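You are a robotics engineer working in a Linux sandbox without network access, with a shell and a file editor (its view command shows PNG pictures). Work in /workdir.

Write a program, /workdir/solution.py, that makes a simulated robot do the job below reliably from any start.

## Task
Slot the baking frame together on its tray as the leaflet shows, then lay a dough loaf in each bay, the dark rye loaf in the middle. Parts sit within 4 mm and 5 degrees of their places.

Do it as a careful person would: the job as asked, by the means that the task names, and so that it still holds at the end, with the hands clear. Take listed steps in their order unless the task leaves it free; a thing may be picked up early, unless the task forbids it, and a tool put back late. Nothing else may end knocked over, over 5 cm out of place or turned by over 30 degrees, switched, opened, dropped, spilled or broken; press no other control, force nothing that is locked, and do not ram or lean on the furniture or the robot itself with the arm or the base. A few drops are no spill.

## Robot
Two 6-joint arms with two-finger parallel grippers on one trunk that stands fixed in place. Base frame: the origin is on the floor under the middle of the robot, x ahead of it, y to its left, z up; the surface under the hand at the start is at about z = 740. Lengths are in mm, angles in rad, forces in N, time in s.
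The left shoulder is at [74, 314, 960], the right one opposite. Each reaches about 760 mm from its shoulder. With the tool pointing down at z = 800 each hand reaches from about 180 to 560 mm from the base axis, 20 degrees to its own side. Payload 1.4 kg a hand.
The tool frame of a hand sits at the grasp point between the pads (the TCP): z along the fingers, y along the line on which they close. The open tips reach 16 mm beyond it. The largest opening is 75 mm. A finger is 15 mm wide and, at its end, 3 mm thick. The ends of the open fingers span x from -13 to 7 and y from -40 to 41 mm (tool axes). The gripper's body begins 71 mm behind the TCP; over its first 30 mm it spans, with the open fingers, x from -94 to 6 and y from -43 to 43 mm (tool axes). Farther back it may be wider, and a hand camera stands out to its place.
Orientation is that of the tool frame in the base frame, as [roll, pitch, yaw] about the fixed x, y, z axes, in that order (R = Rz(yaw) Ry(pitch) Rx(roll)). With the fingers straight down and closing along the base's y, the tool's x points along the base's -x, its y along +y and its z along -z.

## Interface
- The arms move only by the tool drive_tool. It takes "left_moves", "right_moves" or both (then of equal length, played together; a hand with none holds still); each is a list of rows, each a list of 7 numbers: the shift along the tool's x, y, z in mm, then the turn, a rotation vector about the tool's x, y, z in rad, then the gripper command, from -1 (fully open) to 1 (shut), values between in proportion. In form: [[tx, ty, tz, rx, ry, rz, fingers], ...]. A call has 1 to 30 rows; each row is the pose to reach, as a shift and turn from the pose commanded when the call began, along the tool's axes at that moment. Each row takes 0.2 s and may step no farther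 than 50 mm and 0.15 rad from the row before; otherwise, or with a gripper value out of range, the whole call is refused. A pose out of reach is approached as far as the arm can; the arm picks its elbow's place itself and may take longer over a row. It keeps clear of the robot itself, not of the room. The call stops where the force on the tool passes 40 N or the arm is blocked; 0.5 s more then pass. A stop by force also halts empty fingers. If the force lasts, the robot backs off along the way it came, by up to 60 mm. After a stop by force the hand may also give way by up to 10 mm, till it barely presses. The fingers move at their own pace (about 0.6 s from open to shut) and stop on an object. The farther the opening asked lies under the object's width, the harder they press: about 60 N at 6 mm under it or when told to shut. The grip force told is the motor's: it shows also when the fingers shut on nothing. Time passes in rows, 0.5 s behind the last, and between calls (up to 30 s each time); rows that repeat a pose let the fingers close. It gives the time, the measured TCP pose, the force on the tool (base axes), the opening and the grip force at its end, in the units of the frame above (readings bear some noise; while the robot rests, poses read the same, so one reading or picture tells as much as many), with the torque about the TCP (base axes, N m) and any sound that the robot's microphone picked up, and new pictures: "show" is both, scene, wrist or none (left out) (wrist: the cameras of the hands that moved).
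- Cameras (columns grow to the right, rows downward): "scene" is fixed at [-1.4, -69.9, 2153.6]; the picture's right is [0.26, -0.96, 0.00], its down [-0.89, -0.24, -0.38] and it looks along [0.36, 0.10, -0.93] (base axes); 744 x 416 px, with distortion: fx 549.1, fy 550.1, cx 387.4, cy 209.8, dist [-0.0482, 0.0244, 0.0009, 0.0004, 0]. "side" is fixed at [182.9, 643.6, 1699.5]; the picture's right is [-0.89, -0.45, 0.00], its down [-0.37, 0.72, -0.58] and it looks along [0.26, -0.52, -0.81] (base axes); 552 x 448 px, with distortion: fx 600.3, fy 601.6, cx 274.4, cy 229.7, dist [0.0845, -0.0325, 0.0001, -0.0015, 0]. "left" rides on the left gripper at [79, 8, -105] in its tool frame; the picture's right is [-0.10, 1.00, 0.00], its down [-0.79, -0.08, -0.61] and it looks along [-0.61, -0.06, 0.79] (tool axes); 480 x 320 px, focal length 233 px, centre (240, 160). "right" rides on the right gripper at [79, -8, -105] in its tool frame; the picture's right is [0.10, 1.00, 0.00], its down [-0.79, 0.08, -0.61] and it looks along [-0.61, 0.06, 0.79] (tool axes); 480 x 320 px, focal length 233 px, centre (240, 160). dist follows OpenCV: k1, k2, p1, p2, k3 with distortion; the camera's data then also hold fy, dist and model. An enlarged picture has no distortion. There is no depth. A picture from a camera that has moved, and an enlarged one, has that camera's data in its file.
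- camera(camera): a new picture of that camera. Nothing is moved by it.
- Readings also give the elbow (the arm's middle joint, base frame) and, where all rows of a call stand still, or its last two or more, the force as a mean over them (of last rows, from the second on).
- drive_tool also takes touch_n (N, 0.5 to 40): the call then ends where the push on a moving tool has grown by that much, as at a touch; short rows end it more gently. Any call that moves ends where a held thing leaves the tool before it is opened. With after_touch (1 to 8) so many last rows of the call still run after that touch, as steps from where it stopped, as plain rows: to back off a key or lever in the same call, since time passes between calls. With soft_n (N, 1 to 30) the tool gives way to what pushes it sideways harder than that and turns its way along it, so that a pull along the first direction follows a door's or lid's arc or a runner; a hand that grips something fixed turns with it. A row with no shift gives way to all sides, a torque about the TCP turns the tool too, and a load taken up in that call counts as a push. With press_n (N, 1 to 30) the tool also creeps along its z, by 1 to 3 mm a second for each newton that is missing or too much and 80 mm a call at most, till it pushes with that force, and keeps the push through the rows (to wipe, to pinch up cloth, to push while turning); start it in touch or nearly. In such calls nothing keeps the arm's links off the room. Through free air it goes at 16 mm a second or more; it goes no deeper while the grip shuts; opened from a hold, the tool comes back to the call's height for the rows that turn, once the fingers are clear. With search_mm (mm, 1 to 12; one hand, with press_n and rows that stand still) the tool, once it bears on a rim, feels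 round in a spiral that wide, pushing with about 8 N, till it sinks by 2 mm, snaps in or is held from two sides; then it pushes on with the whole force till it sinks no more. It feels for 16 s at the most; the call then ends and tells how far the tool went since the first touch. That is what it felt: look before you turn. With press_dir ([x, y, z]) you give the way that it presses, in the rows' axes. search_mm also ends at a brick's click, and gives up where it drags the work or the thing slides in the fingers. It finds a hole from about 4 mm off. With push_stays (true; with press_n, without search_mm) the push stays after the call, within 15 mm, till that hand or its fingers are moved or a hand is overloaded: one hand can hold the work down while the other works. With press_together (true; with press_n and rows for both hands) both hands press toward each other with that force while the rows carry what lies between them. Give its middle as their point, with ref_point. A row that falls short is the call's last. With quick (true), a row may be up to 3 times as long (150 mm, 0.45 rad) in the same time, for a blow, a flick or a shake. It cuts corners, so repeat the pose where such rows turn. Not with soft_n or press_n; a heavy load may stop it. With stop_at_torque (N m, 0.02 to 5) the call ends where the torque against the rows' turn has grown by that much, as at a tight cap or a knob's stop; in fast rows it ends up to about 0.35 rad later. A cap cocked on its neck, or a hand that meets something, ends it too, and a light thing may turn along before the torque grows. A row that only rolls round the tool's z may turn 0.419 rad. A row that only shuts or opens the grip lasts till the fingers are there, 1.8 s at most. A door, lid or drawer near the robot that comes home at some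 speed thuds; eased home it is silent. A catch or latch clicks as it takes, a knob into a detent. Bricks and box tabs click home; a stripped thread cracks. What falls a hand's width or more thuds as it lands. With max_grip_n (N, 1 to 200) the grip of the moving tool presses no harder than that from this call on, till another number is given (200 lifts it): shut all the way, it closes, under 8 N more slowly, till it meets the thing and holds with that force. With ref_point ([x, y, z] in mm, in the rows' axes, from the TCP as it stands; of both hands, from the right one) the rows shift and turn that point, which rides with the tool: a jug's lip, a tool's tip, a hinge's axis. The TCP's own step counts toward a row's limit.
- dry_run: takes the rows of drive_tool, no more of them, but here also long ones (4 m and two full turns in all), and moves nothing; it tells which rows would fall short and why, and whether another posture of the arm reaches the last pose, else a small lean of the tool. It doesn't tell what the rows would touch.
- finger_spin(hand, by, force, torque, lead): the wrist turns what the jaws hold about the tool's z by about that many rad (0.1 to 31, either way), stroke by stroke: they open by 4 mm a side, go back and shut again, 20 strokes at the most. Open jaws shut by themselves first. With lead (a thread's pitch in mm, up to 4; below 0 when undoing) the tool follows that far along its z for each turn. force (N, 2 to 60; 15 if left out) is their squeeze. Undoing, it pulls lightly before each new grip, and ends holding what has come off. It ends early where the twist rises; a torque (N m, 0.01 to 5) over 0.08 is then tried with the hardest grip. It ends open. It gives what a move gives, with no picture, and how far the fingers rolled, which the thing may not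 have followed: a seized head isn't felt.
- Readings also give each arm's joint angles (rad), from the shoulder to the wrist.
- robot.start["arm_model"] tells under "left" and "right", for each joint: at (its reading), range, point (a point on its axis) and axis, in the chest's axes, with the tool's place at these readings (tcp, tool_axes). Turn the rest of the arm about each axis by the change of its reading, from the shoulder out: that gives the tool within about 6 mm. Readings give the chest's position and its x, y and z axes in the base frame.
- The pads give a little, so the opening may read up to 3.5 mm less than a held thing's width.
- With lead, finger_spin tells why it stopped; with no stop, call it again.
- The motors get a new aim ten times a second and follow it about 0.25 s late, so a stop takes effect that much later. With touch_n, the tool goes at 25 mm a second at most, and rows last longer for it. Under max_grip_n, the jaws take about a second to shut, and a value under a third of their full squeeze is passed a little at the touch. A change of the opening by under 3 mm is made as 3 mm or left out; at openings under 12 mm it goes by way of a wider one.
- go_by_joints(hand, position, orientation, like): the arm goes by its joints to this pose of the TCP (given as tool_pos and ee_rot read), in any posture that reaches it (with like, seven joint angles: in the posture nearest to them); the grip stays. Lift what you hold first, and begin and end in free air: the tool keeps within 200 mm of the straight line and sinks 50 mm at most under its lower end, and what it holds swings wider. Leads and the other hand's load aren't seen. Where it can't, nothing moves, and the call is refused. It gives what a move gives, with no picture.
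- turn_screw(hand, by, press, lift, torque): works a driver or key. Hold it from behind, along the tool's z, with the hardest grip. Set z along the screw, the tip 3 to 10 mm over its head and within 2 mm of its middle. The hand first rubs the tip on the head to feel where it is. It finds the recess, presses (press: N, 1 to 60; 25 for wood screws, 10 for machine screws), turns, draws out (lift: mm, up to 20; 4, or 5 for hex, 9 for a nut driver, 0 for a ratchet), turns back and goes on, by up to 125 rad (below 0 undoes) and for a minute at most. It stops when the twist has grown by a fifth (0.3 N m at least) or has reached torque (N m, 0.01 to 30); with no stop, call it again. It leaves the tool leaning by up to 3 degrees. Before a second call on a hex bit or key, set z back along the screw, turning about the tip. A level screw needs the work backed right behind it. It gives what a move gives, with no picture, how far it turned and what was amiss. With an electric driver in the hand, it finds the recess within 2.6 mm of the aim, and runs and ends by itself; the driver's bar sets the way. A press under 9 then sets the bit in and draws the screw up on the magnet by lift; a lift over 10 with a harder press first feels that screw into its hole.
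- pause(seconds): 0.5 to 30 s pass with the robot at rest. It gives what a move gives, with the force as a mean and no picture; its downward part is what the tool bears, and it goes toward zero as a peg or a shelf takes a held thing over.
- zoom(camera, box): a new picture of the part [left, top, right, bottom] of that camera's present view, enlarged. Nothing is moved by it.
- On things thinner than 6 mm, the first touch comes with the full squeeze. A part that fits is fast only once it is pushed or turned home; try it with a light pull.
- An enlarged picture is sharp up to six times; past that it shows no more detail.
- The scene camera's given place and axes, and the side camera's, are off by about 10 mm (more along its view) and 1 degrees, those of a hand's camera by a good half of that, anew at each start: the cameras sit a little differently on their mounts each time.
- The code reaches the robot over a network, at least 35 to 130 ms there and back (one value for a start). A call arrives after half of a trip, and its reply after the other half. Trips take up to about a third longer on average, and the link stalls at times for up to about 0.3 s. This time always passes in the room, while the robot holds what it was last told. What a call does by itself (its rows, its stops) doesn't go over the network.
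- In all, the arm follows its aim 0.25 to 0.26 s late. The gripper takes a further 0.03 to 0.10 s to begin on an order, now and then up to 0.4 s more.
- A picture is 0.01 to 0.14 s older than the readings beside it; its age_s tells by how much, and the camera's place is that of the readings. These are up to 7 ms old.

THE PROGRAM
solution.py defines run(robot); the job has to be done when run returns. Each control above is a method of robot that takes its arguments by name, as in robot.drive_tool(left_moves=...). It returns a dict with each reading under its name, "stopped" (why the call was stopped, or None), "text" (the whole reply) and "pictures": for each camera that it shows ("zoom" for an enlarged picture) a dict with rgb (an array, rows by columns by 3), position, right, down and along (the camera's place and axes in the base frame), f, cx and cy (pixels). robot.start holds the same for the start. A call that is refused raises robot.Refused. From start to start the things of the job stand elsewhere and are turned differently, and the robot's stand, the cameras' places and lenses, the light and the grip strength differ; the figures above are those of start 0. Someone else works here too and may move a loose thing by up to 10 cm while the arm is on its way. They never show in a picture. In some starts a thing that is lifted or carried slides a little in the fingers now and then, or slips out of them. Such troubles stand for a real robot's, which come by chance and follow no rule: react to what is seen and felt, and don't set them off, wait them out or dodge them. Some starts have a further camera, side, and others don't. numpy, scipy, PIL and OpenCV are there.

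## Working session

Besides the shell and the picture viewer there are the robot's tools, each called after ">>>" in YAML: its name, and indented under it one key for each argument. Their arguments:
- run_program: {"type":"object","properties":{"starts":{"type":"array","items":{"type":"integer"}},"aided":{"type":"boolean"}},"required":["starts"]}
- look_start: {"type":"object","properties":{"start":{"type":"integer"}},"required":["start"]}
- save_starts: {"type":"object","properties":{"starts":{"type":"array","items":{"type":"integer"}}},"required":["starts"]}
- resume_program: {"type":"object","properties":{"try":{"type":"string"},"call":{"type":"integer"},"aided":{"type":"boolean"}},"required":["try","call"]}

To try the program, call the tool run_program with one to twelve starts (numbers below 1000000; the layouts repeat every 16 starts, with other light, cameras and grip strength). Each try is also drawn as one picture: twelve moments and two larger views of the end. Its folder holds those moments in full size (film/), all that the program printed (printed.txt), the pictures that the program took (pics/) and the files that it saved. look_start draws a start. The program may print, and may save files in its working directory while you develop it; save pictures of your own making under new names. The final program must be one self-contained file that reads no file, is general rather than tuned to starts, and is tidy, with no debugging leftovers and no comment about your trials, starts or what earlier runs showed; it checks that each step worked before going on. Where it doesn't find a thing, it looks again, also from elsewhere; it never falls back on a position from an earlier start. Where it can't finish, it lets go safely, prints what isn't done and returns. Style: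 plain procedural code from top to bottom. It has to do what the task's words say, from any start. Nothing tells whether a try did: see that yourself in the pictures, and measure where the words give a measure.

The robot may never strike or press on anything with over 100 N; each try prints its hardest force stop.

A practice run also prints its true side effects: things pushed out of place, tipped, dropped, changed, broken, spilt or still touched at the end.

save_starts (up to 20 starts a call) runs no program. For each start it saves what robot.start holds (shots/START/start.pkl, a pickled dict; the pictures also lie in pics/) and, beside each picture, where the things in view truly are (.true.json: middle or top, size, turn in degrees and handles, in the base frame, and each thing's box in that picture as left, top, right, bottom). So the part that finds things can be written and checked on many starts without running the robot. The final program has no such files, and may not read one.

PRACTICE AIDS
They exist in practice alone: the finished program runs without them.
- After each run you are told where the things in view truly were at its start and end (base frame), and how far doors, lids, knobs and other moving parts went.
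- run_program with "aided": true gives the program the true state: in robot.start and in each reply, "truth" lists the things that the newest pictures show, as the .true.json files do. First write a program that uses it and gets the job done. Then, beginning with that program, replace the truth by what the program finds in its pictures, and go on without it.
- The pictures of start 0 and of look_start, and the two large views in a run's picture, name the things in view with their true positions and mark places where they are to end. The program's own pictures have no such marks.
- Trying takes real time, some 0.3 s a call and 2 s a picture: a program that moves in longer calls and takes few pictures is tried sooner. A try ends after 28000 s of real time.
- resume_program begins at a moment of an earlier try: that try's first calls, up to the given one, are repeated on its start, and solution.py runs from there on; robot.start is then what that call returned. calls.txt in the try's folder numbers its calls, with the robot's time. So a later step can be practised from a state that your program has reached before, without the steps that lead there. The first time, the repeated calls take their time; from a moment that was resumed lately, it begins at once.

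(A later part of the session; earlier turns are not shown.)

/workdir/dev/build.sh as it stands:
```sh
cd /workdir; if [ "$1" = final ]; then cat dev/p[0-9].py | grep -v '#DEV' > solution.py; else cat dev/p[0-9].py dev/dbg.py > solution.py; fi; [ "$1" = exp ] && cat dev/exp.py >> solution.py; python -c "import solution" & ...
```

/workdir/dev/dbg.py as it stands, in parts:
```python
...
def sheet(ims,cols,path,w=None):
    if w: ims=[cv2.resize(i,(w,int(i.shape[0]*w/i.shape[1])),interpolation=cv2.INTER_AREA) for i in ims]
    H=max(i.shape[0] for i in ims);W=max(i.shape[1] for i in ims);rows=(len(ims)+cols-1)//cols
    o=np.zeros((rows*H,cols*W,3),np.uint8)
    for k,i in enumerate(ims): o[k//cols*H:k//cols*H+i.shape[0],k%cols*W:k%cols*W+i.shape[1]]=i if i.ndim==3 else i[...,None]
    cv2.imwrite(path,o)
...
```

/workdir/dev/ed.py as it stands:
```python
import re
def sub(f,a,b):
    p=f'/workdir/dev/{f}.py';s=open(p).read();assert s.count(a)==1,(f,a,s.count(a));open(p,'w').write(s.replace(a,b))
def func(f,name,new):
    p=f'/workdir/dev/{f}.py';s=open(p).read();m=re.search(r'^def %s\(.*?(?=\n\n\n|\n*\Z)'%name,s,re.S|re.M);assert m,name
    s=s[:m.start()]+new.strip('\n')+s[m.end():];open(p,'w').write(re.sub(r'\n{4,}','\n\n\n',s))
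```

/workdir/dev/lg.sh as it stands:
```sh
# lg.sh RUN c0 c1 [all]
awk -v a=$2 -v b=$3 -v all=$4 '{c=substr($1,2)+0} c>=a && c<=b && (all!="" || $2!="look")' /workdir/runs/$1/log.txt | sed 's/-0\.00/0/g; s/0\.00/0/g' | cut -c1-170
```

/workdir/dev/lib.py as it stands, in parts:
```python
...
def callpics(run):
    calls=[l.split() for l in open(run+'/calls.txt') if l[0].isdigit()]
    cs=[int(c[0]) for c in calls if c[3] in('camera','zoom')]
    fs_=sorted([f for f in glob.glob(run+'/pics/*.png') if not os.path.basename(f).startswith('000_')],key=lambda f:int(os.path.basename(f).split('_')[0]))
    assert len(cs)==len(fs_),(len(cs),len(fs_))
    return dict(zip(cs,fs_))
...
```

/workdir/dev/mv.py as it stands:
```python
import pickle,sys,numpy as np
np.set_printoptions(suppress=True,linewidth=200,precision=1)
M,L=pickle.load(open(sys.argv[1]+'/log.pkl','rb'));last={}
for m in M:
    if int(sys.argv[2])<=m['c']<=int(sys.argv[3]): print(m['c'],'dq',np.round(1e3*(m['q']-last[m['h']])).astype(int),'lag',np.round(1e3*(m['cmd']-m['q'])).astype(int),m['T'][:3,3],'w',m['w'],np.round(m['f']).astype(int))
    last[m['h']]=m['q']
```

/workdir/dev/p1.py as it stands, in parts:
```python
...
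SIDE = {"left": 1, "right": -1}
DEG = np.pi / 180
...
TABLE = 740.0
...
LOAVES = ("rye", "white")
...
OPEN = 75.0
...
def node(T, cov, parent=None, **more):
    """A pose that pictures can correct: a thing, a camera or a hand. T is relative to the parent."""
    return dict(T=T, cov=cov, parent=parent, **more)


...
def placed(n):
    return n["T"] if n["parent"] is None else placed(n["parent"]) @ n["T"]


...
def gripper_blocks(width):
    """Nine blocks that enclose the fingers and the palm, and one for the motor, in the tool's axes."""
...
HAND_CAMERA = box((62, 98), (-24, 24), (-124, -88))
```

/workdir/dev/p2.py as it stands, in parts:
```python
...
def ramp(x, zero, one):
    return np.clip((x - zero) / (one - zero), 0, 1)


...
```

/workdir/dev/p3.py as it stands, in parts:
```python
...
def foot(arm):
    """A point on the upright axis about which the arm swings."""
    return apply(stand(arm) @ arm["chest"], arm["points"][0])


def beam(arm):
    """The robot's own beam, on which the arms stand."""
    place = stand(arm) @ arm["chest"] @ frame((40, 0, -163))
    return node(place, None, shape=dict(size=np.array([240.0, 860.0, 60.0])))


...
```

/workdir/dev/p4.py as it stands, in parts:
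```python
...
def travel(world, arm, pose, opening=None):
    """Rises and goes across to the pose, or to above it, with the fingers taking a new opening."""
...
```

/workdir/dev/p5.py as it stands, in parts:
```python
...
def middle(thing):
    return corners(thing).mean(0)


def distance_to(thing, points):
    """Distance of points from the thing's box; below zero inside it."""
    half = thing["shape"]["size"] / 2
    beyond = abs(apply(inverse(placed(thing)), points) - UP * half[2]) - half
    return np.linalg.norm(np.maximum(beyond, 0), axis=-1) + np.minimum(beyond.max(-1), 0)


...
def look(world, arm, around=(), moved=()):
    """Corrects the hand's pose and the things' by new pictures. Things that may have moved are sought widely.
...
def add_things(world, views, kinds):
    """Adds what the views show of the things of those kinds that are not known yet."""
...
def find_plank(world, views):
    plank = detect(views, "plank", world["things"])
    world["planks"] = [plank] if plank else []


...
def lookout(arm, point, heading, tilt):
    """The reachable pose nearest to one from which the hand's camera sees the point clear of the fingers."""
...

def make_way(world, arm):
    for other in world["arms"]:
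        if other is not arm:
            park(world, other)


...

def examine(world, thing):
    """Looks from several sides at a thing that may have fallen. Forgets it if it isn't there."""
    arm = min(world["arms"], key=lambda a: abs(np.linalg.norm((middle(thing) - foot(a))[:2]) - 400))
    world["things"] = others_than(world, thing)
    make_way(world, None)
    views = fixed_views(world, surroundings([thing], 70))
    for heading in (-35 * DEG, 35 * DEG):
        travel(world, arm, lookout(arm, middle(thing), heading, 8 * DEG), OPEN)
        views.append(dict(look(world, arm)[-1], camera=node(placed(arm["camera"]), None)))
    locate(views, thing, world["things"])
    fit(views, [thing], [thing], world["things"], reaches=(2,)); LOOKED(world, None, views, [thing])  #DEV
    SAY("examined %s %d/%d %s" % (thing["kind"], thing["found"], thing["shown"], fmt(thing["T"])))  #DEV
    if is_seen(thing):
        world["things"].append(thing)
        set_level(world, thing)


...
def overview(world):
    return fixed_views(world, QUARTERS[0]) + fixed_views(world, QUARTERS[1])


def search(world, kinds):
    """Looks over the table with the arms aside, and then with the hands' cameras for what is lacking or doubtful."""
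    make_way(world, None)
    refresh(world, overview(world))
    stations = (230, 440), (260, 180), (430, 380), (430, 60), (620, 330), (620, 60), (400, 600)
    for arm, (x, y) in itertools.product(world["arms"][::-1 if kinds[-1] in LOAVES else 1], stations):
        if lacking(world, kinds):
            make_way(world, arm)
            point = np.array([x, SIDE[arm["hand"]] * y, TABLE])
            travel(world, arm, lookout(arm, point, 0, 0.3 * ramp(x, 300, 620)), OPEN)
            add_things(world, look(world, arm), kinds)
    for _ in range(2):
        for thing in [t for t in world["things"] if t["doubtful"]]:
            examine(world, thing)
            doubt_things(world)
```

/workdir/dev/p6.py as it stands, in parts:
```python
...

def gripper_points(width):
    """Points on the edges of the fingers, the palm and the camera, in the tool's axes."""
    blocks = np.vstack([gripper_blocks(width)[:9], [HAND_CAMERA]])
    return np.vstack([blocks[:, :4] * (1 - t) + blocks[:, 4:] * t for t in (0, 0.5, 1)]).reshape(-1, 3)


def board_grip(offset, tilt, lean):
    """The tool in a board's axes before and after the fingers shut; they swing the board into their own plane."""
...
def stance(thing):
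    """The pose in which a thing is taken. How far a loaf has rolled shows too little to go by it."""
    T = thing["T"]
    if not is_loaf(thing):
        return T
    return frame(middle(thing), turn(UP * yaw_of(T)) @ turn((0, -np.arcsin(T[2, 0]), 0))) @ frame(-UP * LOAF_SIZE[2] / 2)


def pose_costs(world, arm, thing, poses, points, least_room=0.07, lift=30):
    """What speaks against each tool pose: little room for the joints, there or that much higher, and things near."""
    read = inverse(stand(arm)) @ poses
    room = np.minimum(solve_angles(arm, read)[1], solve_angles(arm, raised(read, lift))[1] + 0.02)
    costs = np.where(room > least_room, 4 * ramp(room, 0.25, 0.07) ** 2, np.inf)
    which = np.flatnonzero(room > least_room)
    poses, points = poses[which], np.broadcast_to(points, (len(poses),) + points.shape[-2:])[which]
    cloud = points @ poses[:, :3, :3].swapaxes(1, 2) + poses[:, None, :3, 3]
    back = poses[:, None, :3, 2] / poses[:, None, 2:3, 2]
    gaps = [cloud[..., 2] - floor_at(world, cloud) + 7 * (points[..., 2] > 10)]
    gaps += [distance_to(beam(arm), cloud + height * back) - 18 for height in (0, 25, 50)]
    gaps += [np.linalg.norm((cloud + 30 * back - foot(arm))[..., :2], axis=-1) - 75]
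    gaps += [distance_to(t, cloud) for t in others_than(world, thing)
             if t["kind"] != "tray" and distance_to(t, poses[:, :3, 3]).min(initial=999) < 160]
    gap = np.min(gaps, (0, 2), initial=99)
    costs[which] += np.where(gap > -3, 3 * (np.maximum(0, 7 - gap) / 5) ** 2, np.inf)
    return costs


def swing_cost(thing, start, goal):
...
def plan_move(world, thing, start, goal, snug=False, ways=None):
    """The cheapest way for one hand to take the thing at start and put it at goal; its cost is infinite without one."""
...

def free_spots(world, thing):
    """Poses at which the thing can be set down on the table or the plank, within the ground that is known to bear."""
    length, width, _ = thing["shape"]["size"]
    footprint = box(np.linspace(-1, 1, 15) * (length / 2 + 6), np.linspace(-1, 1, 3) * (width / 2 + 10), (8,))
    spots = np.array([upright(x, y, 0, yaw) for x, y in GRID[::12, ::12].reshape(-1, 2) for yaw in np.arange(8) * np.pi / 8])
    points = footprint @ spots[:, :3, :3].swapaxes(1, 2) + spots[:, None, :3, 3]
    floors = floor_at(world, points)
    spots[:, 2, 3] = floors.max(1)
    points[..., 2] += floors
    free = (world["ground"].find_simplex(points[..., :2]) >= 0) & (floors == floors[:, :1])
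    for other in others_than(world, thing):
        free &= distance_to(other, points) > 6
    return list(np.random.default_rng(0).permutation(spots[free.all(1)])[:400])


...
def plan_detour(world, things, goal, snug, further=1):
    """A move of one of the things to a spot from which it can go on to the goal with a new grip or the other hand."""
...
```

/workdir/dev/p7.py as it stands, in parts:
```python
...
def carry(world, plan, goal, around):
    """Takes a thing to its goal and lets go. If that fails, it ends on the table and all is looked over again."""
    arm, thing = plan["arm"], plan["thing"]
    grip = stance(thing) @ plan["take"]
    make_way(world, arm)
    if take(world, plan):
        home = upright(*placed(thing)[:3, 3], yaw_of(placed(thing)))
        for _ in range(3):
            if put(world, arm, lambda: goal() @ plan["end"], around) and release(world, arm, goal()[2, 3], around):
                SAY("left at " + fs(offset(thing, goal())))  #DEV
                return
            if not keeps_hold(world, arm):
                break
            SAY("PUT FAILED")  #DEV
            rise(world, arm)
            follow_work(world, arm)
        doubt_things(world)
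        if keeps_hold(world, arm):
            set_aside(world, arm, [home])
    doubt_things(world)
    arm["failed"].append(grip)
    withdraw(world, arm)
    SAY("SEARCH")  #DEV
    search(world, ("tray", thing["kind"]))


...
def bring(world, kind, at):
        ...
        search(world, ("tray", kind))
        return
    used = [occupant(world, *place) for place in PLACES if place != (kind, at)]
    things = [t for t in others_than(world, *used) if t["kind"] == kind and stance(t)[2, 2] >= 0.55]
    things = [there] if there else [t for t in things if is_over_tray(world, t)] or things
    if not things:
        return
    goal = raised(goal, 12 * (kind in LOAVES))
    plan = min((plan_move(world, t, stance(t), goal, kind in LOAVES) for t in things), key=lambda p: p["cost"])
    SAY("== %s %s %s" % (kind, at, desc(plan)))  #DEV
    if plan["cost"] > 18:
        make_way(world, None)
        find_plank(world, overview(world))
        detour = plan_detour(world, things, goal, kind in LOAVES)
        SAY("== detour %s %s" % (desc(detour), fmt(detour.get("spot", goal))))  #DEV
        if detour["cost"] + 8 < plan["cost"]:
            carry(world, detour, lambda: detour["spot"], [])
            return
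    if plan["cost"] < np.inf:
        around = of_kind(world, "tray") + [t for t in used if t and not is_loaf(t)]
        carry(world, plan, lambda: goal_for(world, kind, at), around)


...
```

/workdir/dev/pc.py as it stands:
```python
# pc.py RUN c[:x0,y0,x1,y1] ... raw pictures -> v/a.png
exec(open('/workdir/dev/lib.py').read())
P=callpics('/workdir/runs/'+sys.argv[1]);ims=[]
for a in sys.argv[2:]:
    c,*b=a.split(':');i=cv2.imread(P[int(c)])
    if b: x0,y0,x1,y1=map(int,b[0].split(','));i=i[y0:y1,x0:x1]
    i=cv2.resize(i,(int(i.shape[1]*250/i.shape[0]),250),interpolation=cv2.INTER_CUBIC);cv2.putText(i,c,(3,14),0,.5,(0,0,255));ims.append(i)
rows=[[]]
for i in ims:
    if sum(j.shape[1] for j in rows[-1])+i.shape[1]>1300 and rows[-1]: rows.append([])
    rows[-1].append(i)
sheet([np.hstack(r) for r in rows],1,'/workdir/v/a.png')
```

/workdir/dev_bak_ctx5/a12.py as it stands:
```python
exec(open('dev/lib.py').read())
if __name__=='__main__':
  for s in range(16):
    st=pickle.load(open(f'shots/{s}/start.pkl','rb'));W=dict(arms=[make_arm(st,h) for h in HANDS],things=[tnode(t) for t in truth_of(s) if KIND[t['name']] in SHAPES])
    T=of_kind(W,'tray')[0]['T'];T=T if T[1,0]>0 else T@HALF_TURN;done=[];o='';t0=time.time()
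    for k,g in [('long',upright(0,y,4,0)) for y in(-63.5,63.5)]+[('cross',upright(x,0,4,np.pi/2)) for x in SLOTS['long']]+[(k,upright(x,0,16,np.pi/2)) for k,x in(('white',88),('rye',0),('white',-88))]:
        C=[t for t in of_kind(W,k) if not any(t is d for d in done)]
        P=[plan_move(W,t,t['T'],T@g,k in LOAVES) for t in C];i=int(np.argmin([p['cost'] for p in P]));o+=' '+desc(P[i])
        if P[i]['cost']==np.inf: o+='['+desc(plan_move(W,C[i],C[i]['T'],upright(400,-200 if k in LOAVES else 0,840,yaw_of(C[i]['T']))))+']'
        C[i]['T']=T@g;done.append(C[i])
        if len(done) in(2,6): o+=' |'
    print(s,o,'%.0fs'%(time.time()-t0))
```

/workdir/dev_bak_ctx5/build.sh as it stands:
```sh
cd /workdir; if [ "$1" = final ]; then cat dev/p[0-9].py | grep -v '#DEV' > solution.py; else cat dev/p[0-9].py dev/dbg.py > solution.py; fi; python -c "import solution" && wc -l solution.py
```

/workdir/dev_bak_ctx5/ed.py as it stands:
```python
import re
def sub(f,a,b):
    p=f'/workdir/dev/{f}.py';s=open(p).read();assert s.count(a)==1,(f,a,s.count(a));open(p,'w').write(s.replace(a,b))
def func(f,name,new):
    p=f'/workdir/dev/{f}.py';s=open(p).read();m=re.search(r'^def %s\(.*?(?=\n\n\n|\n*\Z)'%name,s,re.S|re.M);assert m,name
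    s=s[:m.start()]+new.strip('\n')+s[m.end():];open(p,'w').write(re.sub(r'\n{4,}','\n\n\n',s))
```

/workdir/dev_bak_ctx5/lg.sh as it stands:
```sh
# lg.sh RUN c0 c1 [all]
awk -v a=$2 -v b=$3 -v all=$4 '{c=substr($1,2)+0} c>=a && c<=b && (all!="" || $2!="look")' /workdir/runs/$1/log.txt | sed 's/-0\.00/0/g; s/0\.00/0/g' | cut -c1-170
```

View /workdir/v/a.png

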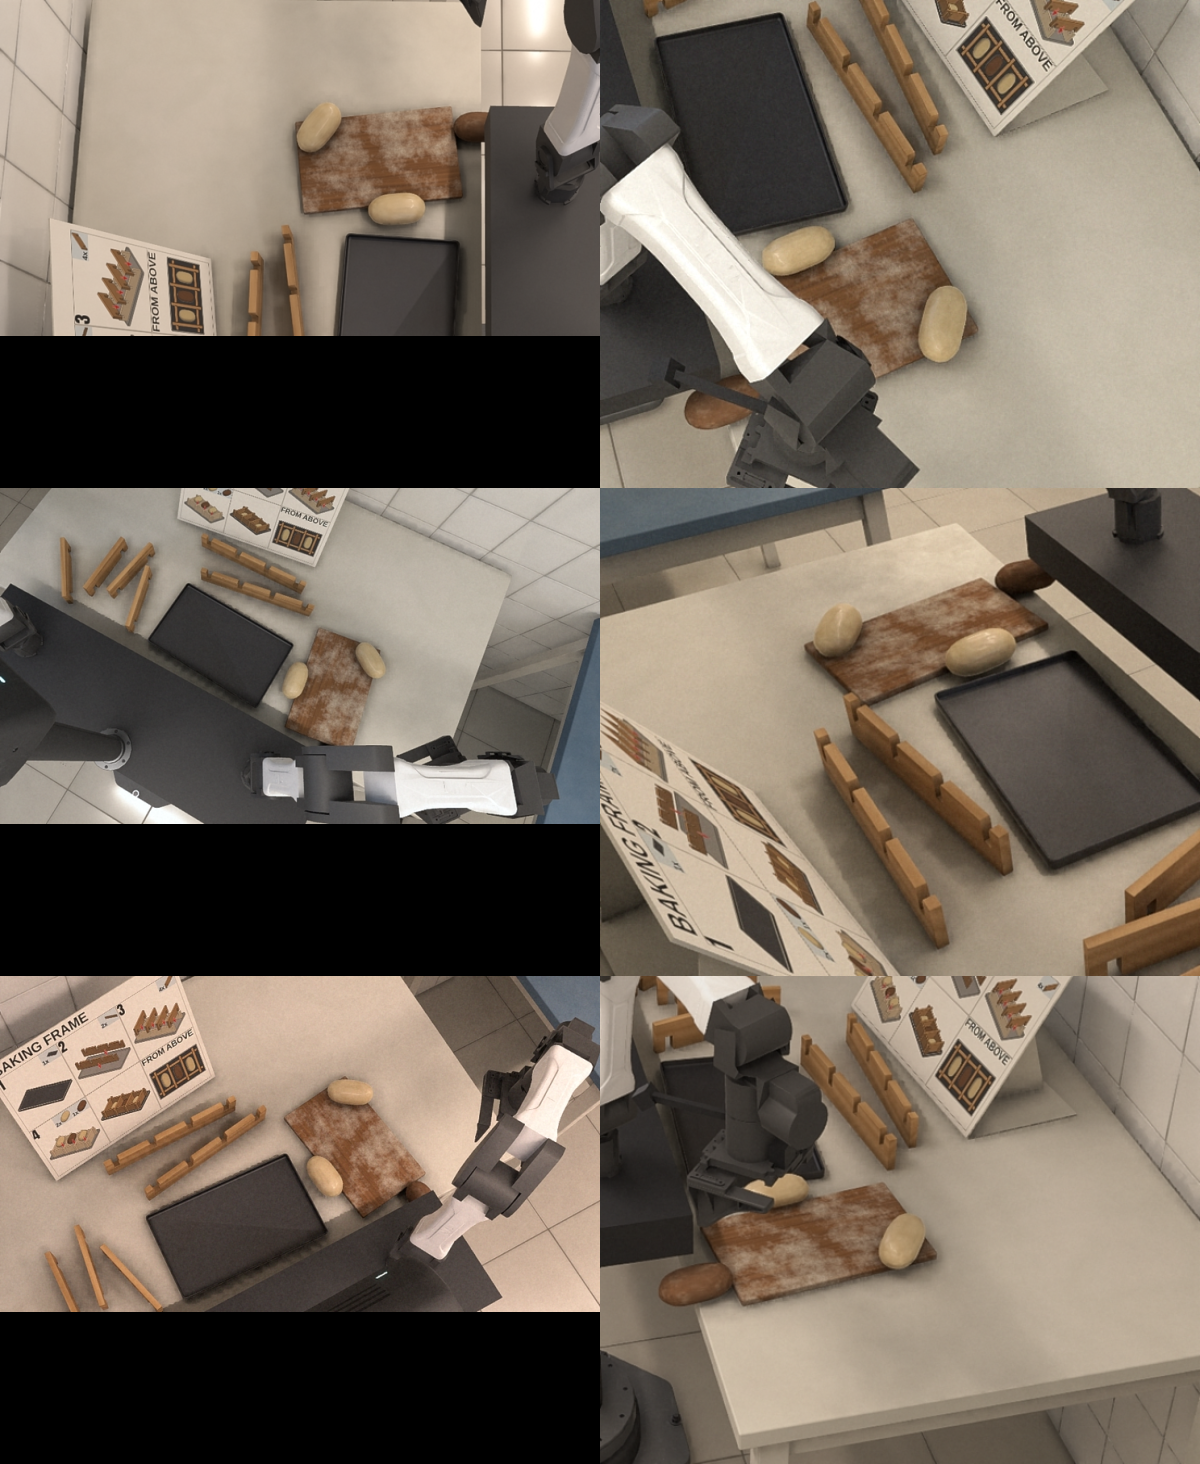

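```bash
cd /workdir && sh dev/lg.sh 023_start59 28 45 1 | cut -c1-100; sh dev/lg.sh 023_start27 28 45 1 | cut -c1-100; python - <<'E'
exec(open('dev/lib.py').read())
ims=[]
for s in (59,27):
    P=callpics(f'runs/023_start{s}');ks=[k for k in sorted(P) if k>28 and 'right' in P[k]]
    ims+=[cv2.imread(P[ks[0]]),cv2.imread(P[ks[1]])];print(ks[:3])
sheet(ims,2,'v/a.png')
E
```

```text
c34   look 45/76 r d[-1.6 0.4 -0.6 | -0.08 -0.08 0.07]
c36   look 295/381 r d[-0.5 0.7 -0.0 | -0.17 -0.20 0.09]
c38   look 148/166 r d[0.5 -0.7 0.1 | 0.06 0.06 0.01]
c40   look 453/473 r d[-0.5 -1.1 1.1 | -0.06 0.12 0.03]
c42   look 58/60 r d[-0.5 -0.1 -0.1 | 0.03 -0.03 0.01]
c44   look 171/180 r d[-0.5 -0.3 -0.1 | -0.02 0.05 0.02]
c28   look 414/454 r d[1.7 -0.5 0.0 | 0.38 0.31 -0.30]
c28 err [-11.33  -1.74   0.08  -0.58  -0.38   0.14] foot [ 46.86 299.24 913.55] beam (28.4 -2.0 794.
c28 err [-1.95  0.    4.57  0.36 -0.97 -0.01] foot [  55.12 -300.92  915.3 ] beam (37.2 -0.2 794.8) 
c35   look 107/112 r d[-1.5 -0.1 -1.4 | -0.26 -0.07 0.20]
c37   look 335/381 r d[-0.6 0.5 -0.1 | -0.17 -0.14 -0.02]
c39   look 204/212 r d[-0.1 -0.1 -0.1 | 0.09 0.02 -0.09]
c41   look 498/507 r d[-0.2 -0.9 0.8 | 0.11 0.07 0.09]
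c43   look 74/75 r d[-0.5 -0.2 -0.2 | 0 0.04 0]
c45   look 232/236 r d[-0.1 0.0 0.4 | -0.04 0.09 0.05]
[34, 36, 38]
[35, 37, 39]
```

View /workdir/v/a.png

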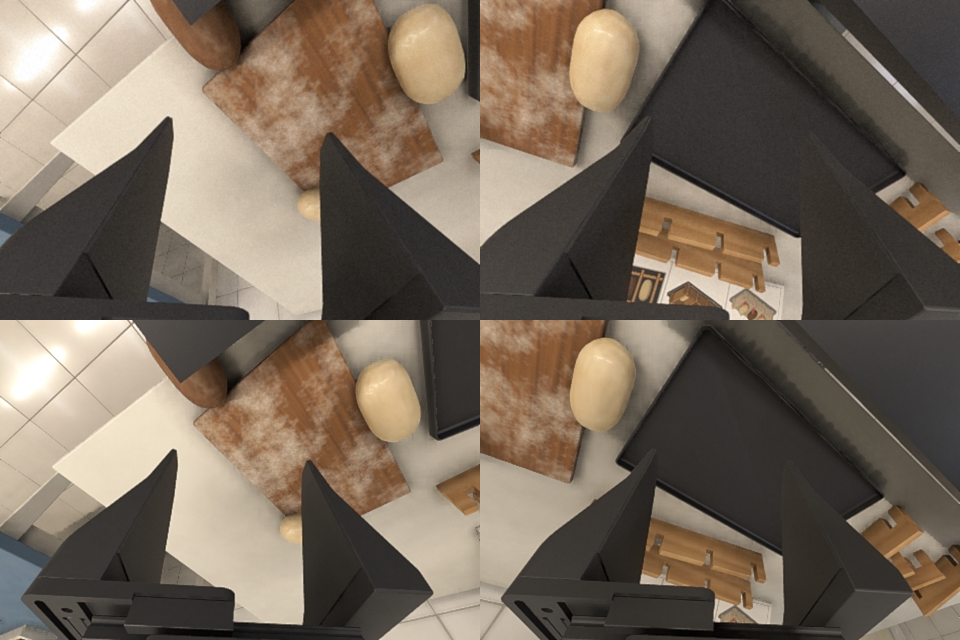

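```bash
cd /workdir && sh dev/lg.sh 023_start43 33 64 1 | cut -c1-130; python dev/mv.py runs/023_start43 34 52 | cut -c1-200; python dev/pc.py 023_start43 $(python - <<'E'
exec(open('dev/lib.py').read())
P=callpics('runs/023_start43');print(*[k for k in sorted(P) if 34<k<54])
E
)
```

```text
c33 == detour R13(u-11 t-39 l-12) (270.0 -410.0 752.0) yaw 0 tilt 0.0 0.0
c37   look 26/30 57/58 83/91 r d[-0.6 0.4 -1.5 | -0.08 0 -0.06] r:0.90
c39   look 62/65 r d[0.6 0.4 -0.2 | 0.05 -0.06 -0.03]
c42   look 48/53 r d[0.4 0.1 0.1 | 0 -0.02 0.02]
c46 grip miss 7.3
c53   look 28/44 66/72 129/137 r d[-0.3 -0.5 0.1 | -0.10 -0.01 0.14] r:0.83
c53 in hand [-3.0 -1.7 -7.1 | 0.08 -2.20 -0.24] w45.0
c57   look 49/59 60/70 137/145 r d[-0.3 -0.8 -0.4 | 0.03 0.10 -0.04]
c64   look 52/56 64/69 86/114 r d[0.2 0.0 -0.1 | -0.04 0.05 -0.04] r:0.86
c64 left at [-2.9 1.5 1.2 | -9.11 2.79 0.69]
c64 rye in beam (221.5 -383.5 -44.5) yaw 0.22 tilt -3.7 -9.0
c64 == rye 0.0 R0(u2 t-8)
34 dq [ 659  476  149 -113 -364 -126] lag [  1   8   7 -16 -15  -8] [ 221.6 -462.9  857.7] w 60.0 [-2  0  1]
38 dq [ -15   69  120 -185  -18   28] lag [ -1   9   7 -14 -16   7] [ 204.3 -461.5  816.4] w 60.0 [0 2 3]
40 dq [ 1 -1 -1 -4  0  4] lag [  0  -5   5 -18  -2  11] [ 205.  -461.5  816.5] w 60.0 [2 0 1]
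41 dq [ -80   79  126 -238  -39   91] lag [-11  28  21 -45 -23   1] [ 175.2 -473.2  773. ] w 60.0 [3 1 9]
43 dq [ 0  3 -5  7  0 -2] lag [-12  35  10 -39 -22 -20] [ 174.6 -472.9  773.3] w 60.0 [-1  2 10]
44 dq [-2  0 -1  1  2  0] lag [-10  38   6 -35 -24 -21] [ 174.4 -472.9  773.3] w 60.0 [ 0  4 10]
45 dq [-3  0  0  0  3  0] lag [ -7  38   5 -34 -27 -21] [ 174.  -472.9  773.1] w 60.0 [ 0  4 10]
46 dq [2 0 0 0 2 0] lag [ -1  41   5 -34 -33 -25] [ 174.2 -472.4  772.9] w 60.0 [-1  1  9]
47 dq [ 2  9 -2  7 -1 -4] lag [ -3  32   8 -41 -32 -21] [ 172.5 -471.6  772.7] w 45.0 [0 1 8]
48 dq [-62 -11 -24  12 -28  67] lag [ -5 -25  -9  33 -28   6] [ 170.2 -489.1  777.9] w 45.0 [ 1  2 -5]
49 dq [ 109  -78 -424  543   57 -112] lag [ 11  10 -12  39   2  -8] [ 246.5 -490.5  879.9] w 45.0 [-3  0 -1]
50 dq [ 250  133 -140  161  128 -281] lag [  7  12  -3  35   5 -10] [ 282.8 -408.   877.3] w 45.0 [-7  0 -1]
```

View /workdir/v/a.png

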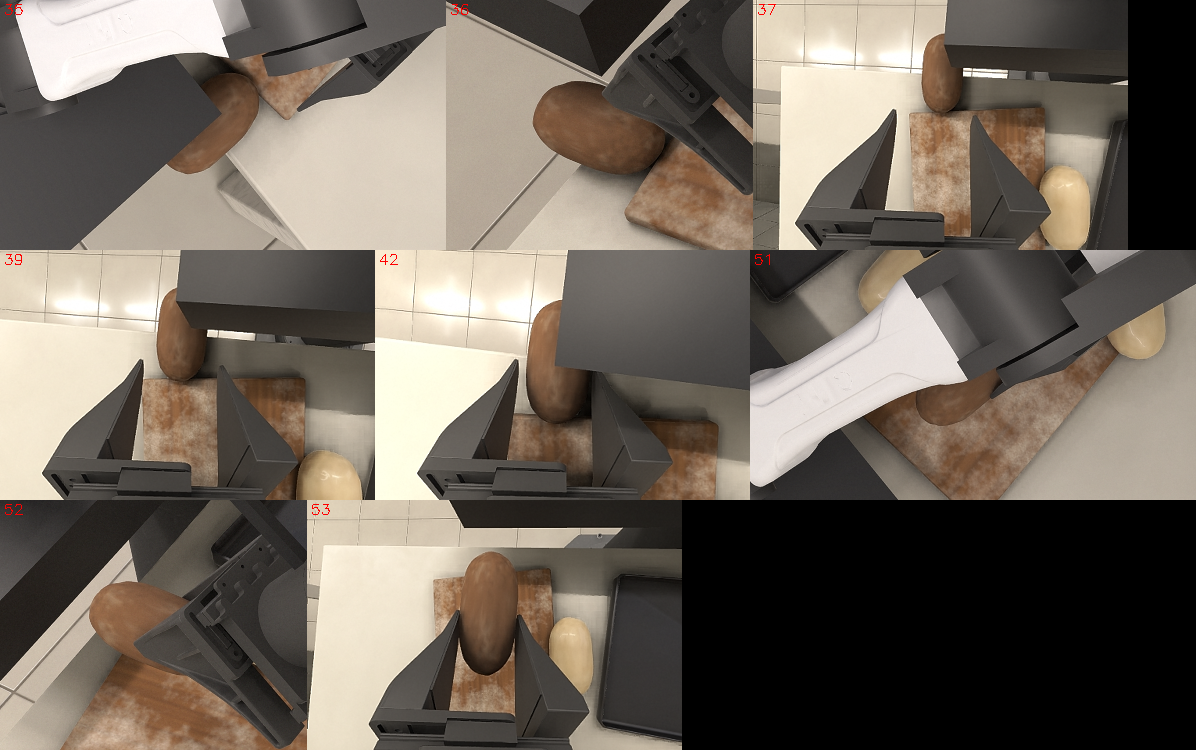

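```bash
cd /workdir && python - <<'E'
exec(open('dev/ed.py').read())
func('p6','gripper_points','''
def gripper_points(width):
    """Points on the edges of the fingers, the palm and the camera, in the tool's axes."""
    blocks = np.vstack([gripper_blocks(width)[:9], [HAND_CAMERA]])
    edges = np.vstack([blocks[:, :4] * (1 - t) + blocks[:, 4:] * t for t in (0, 0.5, 1)]).reshape(-1, 3)
    return np.vstack([edges, np.linspace(blocks[8, 1], blocks[8, 3], 7)])
''')
sub('p6','gaps += [distance_to(beam(arm), cloud + height * back) - 18 for height in (0, 25, 50)]','gaps += [0.7 * (distance_to(beam(arm), cloud + height * back) - 15) for height in (0, 25, 50)]')
sub('p5','''def make_way(world, arm):''','''def peek(world, arm, point, heading=0.0):
    """The hand's view of a point; at one near the robot it looks back from the front, past the beam."""
    tilt = np.interp(np.linalg.norm((point - foot(arm))[:2]), (190, 300, 600), (-25, 3, 15)) * DEG
    make_way(world, arm)
    travel(world, arm, lookout(arm, point, heading, tilt), OPEN)
    return dict(look(world, arm)[-1], camera=node(placed(arm["camera"]), None))


def make_way(world, arm):''')
sub('p5','''    for heading in (-35 * DEG, 35 * DEG):
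        travel(world, arm, lookout(arm, middle(thing), heading, 8 * DEG), OPEN)
        views.append(dict(look(world, arm)[-1], camera=node(placed(arm["camera"]), None)))
''','''    views += [peek(world, arm, middle(thing), heading * DEG) for heading in (-35, 35)]
''')
sub('p5','''            make_way(world, arm)
            point = np.array([x, SIDE[arm["hand"]] * y, TABLE])
            travel(world, arm, lookout(arm, point, 0, 0.3 * ramp(x, 300, 620)), OPEN)
            add_things(world, look(world, arm), kinds)
''','''            add_things(world, [peek(world, arm, np.array([x, SIDE[arm["hand"]] * y, TABLE]))], kinds)
''')
sub('p5','stations = (230, 440), (260, 180), (430, 380)','stations = (170, 460), (300, 420), (250, 180), (450, 380)')
sub('p7','''        find_plank(world, overview(world))
        detour = plan_detour''','''        find_plank(world, overview(world))
        for thing in things:
            arm = min(world["arms"], key=lambda a: np.linalg.norm(middle(thing) - foot(a)))
            peek(world, arm, middle(thing))
            look(world, arm, [thing], [thing])
        detour = plan_detour''')
E
grep -n "def make_view" -A22 dev/p2.py; sh dev/build.sh exp; python dev/a12.py 0 11; python dev/a12.py 12 11;  python dev/a12.py 16 11
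```

```text
24:def make_view(picture, camera, screens=()):
25-    """A picture with the node of its camera, and the robot's own blocks that may hide things in it."""
26-    image = cv2.GaussianBlur(picture["rgb"].astype(np.float32), (0, 0), 0.7) * camera["gains"].astype(np.float32)
27-    return dict(image=image, camera=camera, f=picture["f"], screens=list(screens),
28-                centre=np.array([picture["cx"], picture["cy"]]) - 0.5)
29-
30-
31-def project(view, points):
32-    P = apply(inverse(placed(view["camera"])), points)
33-    return P[..., :2] / np.maximum(P[..., 2:], 1.0) * view["f"] + view["centre"], P[..., 2]
34-
35-
36-def in_picture(view, pixels, margin=4):
37-    size = np.array(view["image"].shape[1::-1])
38-    return np.all((pixels >= margin) & (pixels <= size - 1 - margin), -1)
39-
40-
41-def read_pixels(image, pixels):
42-    grid = np.ascontiguousarray(pixels.reshape(pixels.shape[0], -1, 2), np.float32)
43-    values = cv2.remap(image, grid, None, cv2.INTER_LINEAR, borderMode=cv2.BORDER_REPLICATE)
44-    return values.reshape(pixels.shape[:-1] + image.shape[2:])
45-
46-
2139 solution.py
11  r r | r l l l | r R12(u-8 t-24) r 2s
11  r r | r l l l | r [R16(u-11 t-39)>270,-380,752] r r 8s
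11  r r | r l l l | r [R18(u-4 t-39 l-6)>270,-380,752] r r 8s
```

```bash
cd /workdir && python - <<'E'
exec(open('dev/ed.py').read())
sub('p6','''    gaps += [0.7 * (distance_to(beam(arm), cloud + height * back) - 15) for height in (0, 25, 50)]
''','')
sub('p6','''    costs[which] += np.where(gap > -3, 3 * (np.maximum(0, 7 - gap) / 5) ** 2, np.inf)
''','''    costs[which] += np.where(gap > -3, 3 * (np.maximum(0, 7 - gap) / 5) ** 2, np.inf)
    gap = np.min([distance_to(beam(arm), cloud + height * back) for height in (0, 25, 50)], (0, 2), initial=99)
    costs[which] += np.where(gap > 11, 25 * ramp(gap, 25, 11), np.inf)
''')
sub('p5','def peek(world, arm, point, heading=0.0):','def peek(world, arm, point, heading=0.0, things=()):')
sub('p5','return dict(look(world, arm)[-1], camera=node(placed(arm["camera"]), None))','return dict(look(world, arm, things, things)[-1], camera=node(placed(arm["camera"]), None))')
sub('p5','''def examine(world, thing):
    """Looks from several sides at a thing that may have fallen. Forgets it if it isn't there."""
    arm = min(world["arms"], key=lambda a: abs(np.linalg.norm((middle(thing) - foot(a))[:2]) - 400))
''','''def handiest_arm(world, thing):
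    return min(world["arms"], key=lambda arm: abs(np.linalg.norm((middle(thing) - foot(arm))[:2]) - 400))


def examine(world, thing):
    """Looks from several sides at a thing that may have fallen. Forgets it if it isn't there."""
    arm = handiest_arm(world, thing)
''')
sub('p7','''    plan = min((plan_move(world, t, stance(t), goal, kind in LOAVES) for t in things), key=lambda p: p["cost"])
''','''    plan = plan_direct(world, things, goal, kind in LOAVES)
''')
sub('p7','''            arm = min(world["arms"], key=lambda a: np.linalg.norm(middle(thing) - foot(a)))
            peek(world, arm, middle(thing))
            look(world, arm, [thing], [thing])
        detour = plan_detour(world, things, goal, kind in LOAVES)
''','''            peek(world, handiest_arm(world, thing), middle(thing), 0, [thing])
        plan, detour = (planner(world, things, goal, kind in LOAVES) for planner in (plan_direct, plan_detour))
''')
sub('p6','''def free_spots(world, thing):''','''def plan_direct(world, things, goal, snug):
    return min((plan_move(world, thing, stance(thing), goal, snug) for thing in things), key=lambda p: p["cost"])


def free_spots(world, thing):''')
E
sh dev/build.sh exp; python dev/a12.py 0 11 13; python dev/a12.py 12 11 13
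```

```text
2146 solution.py
11  r r | r l l l | r [R14(u-11 t-39)>270,-380,752] r r 7s
13  r r | r l l l | r r [R6(u4 t-0 l-18)>360,-440,752] r 8s
11  r l | r l l l | r [R31(u-11 t-39)>270,-410,752] r r 7s
13  r r | r l l l | r r [R8(u6 t8 l24)>360,-440,752] r 8s
```

>>> run_program:
  starts: [107,59,43,27]
  aided: true

```text
start 107: the program ran to its end; ended at 217 s after 109 calls; force stops 0; side effects: none; picture: runs/024_start107/film.png
truly, at the start (base frame, mm): frame baking tray middle [307.0, -78.0, 748.0], turned -93.0 degrees; long frame side middle [473.0, -95.0, 767.0], turned -81.0 degrees; long frame side middle [543.0, -47.0, 767.0], turned -89.0 degrees; frame cross board middle [304.0, 168.0, 767.0], turned 15.0 degrees; frame cross board middle [365.0, 231.0, 767.0], turned -9.0 degrees; frame cross board middle [341.0, 297.0, 767.0], turned -2.0 degrees; frame cross board middle [279.0, 385.0, 767.0], turned 37.0 degrees; rye dough loaf middle [162.0, -447.0, 759.0], turned 2.0 degrees; white dough loaf middle [309.0, -290.0, 766.0], turned -174.0 degrees; white dough loaf middle [447.0, -437.0, 771.0], turned 55.0 degrees; floured loaf board middle [344.0, -388.0, 746.0], turned -83.0 degrees
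truly, at the end (base frame, mm): frame baking tray middle [307.0, -78.0, 748.0], turned -93.0 degrees; long frame side middle [473.0, -95.0, 767.0], turned -81.0 degrees; long frame side middle [543.0, -47.0, 767.0], turned -89.0 degrees; frame cross board middle [304.0, 168.0, 767.0], turned 15.0 degrees; frame cross board middle [365.0, 231.0, 767.0], turned -9.0 degrees; frame cross board middle [341.0, 297.0, 767.0], turned -2.0 degrees; frame cross board middle [279.0, 385.0, 767.0], turned 37.0 degrees; rye dough loaf middle [307.0, -79.0, 763.0], turned 0.0 degrees; white dough loaf middle [309.0, -290.0, 765.0], turned -174.0 degrees; white dough loaf middle [447.0, -437.0, 771.0], turned 55.0 degrees; floured loaf board middle [344.0, -388.0, 746.0], turned -83.0 degrees
Not in place: the long side -64 mm from the tray's middle; the long side +64 mm from the tray's middle; the cross board -132 mm from the tray's middle; the cross board -44 mm from the tray's middle; the cross board +44 mm from the tray's middle; the cross board +132 mm from the tray's middle; the white loaf +88 mm from the tray's middle; the white loaf -88 mm from the tray's middle.
calls 109 real 236

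start 59: the program ran to its end; ended at 233 s after 115 calls; force stops 0; side effects: none; picture: runs/024_start59/film.png
truly, at the start (base frame, mm): frame baking tray middle [307.0, -78.0, 748.0], turned -93.0 degrees; long frame side middle [473.0, -95.0, 767.0], turned -81.0 degrees; long frame side middle [543.0, -47.0, 767.0], turned -89.0 degrees; frame cross board middle [304.0, 168.0, 767.0], turned 15.0 degrees; frame cross board middle [365.0, 231.0, 767.0], turned -9.0 degrees; frame cross board middle [341.0, 297.0, 767.0], turned -2.0 degrees; frame cross board middle [279.0, 385.0, 767.0], turned 37.0 degrees; rye dough loaf middle [162.0, -447.0, 759.0], turned 2.0 degrees; white dough loaf middle [309.0, -290.0, 766.0], turned -174.0 degrees; white dough loaf middle [447.0, -437.0, 771.0], turned 55.0 degrees; floured loaf board middle [344.0, -388.0, 746.0], turned -83.0 degrees; baking frame leaflet middle [699.0, 18.0, 873.0], turned -83.0 degrees
truly, at the end (base frame, mm): frame baking tray middle [307.0, -78.0, 748.0], turned -93.0 degrees; long frame side middle [473.0, -95.0, 767.0], turned -81.0 degrees; long frame side middle [543.0, -47.0, 767.0], turned -89.0 degrees; frame cross board middle [304.0, 168.0, 767.0], turned 15.0 degrees; frame cross board middle [365.0, 231.0, 767.0], turned -9.0 degrees; frame cross board middle [341.0, 297.0, 767.0], turned -2.0 degrees; frame cross board middle [279.0, 385.0, 767.0], turned 37.0 degrees; rye dough loaf middle [308.0, -79.0, 763.0], turned -2.0 degrees; white dough loaf middle [309.0, -290.0, 765.0], turned -174.0 degrees; white dough loaf middle [447.0, -437.0, 771.0], turned 55.0 degrees; floured loaf board middle [344.0, -388.0, 746.0], turned -83.0 degrees
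Not in place: the long side -64 mm from the tray's middle; the long side +64 mm from the tray's middle; the cross board -132 mm from the tray's middle; the cross board -44 mm from the tray's middle; the cross board +44 mm from the tray's middle; the cross board +132 mm from the tray's middle; the white loaf +88 mm from the tray's middle; the white loaf -88 mm from the tray's middle.
calls 115 real 259

start 43: the program ran to its end; ended at 250 s after 127 calls; force stops 0; side effects: none; picture: runs/024_start43/film.png
truly, at the start (base frame, mm): frame baking tray middle [307.0, -78.0, 748.0], turned -93.0 degrees; long frame side middle [473.0, -95.0, 767.0], turned -81.0 degrees; long frame side middle [543.0, -48.0, 767.0], turned -89.0 degrees; frame cross board middle [305.0, 168.0, 767.0], turned 15.0 degrees; frame cross board middle [365.0, 230.0, 767.0], turned -9.0 degrees; frame cross board middle [341.0, 297.0, 767.0], turned -2.0 degrees; frame cross board middle [279.0, 385.0, 767.0], turned 37.0 degrees; rye dough loaf middle [161.0, -447.0, 759.0], turned 2.0 degrees; white dough loaf middle [309.0, -290.0, 766.0], turned -174.0 degrees; white dough loaf middle [447.0, -437.0, 771.0], turned 55.0 degrees; floured loaf board middle [343.0, -388.0, 746.0], turned -83.0 degrees
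truly, at the end (base frame, mm): frame baking tray middle [307.0, -78.0, 748.0], turned -93.0 degrees; long frame side middle [473.0, -95.0, 767.0], turned -81.0 degrees; long frame side middle [543.0, -48.0, 767.0], turned -89.0 degrees; frame cross board middle [305.0, 168.0, 767.0], turned 15.0 degrees; frame cross board middle [365.0, 230.0, 767.0], turned -9.0 degrees; frame cross board middle [341.0, 297.0, 767.0], turned -2.0 degrees; frame cross board middle [279.0, 385.0, 767.0], turned 37.0 degrees; rye dough loaf middle [307.0, -82.0, 763.0], turned -3.0 degrees; white dough loaf middle [309.0, -290.0, 765.0], turned -174.0 degrees; white dough loaf middle [447.0, -437.0, 771.0], turned 55.0 degrees; floured loaf board middle [343.0, -388.0, 746.0], turned -83.0 degrees
Not in place: the long side -64 mm from the tray's middle; the long side +64 mm from the tray's middle; the cross board -132 mm from the tray's middle; the cross board -44 mm from the tray's middle; the cross board +44 mm from the tray's middle; the cross board +132 mm from the tray's middle; the white loaf +88 mm from the tray's middle; the rye loaf +0 mm from the tray's middle; the white loaf -88 mm from the tray's middle.
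calls 127 real 272

start 27: the program ran to its end; ended at 226 s after 113 calls; force stops 0; side effects: none; picture: runs/024_start27/film.png
truly, at the start (base frame, mm): frame baking tray middle [307.0, -78.0, 748.0], turned -93.0 degrees; long frame side middle [473.0, -95.0, 767.0], turned -81.0 degrees; long frame side middle [543.0, -48.0, 767.0], turned -89.0 degrees; frame cross board middle [305.0, 168.0, 767.0], turned 15.0 degrees; frame cross board middle [365.0, 230.0, 767.0], turned -9.0 degrees; frame cross board middle [341.0, 297.0, 767.0], turned -2.0 degrees; frame cross board middle [279.0, 385.0, 767.0], turned 37.0 degrees; rye dough loaf middle [161.0, -447.0, 759.0], turned 2.0 degrees; white dough loaf middle [309.0, -290.0, 766.0], turned -174.0 degrees; white dough loaf middle [447.0, -437.0, 771.0], turned 55.0 degrees; floured loaf board middle [343.0, -388.0, 746.0], turned -83.0 degrees; baking frame leaflet middle [699.0, 17.0, 873.0], turned -83.0 degrees
truly, at the end (base frame, mm): frame baking tray middle [307.0, -78.0, 748.0], turned -93.0 degrees; long frame side middle [473.0, -95.0, 767.0], turned -81.0 degrees; long frame side middle [543.0, -48.0, 767.0], turned -89.0 degrees; frame cross board middle [305.0, 168.0, 767.0], turned 15.0 degrees; frame cross board middle [365.0, 230.0, 767.0], turned -9.0 degrees; frame cross board middle [341.0, 297.0, 767.0], turned -2.0 degrees; frame cross board middle [279.0, 385.0, 767.0], turned 37.0 degrees; rye dough loaf middle [312.0, -79.0, 763.0], turned -3.0 degrees; white dough loaf middle [309.0, -290.0, 765.0], turned -174.0 degrees; white dough loaf middle [447.0, -437.0, 771.0], turned 55.0 degrees; floured loaf board middle [343.0, -388.0, 746.0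], turned -83.0 degrees
Not in place: the long side -64 mm from the tray's middle; the long side +64 mm from the tray's middle; the cross board -132 mm from the tray's middle; the cross board -44 mm from the tray's middle; the cross board +44 mm from the tray's middle; the cross board +132 mm from the tray's middle; the white loaf +88 mm from the tray's middle; the rye loaf +0 mm from the tray's middle; the white loaf -88 mm from the tray's middle.
calls 113 real 253
```

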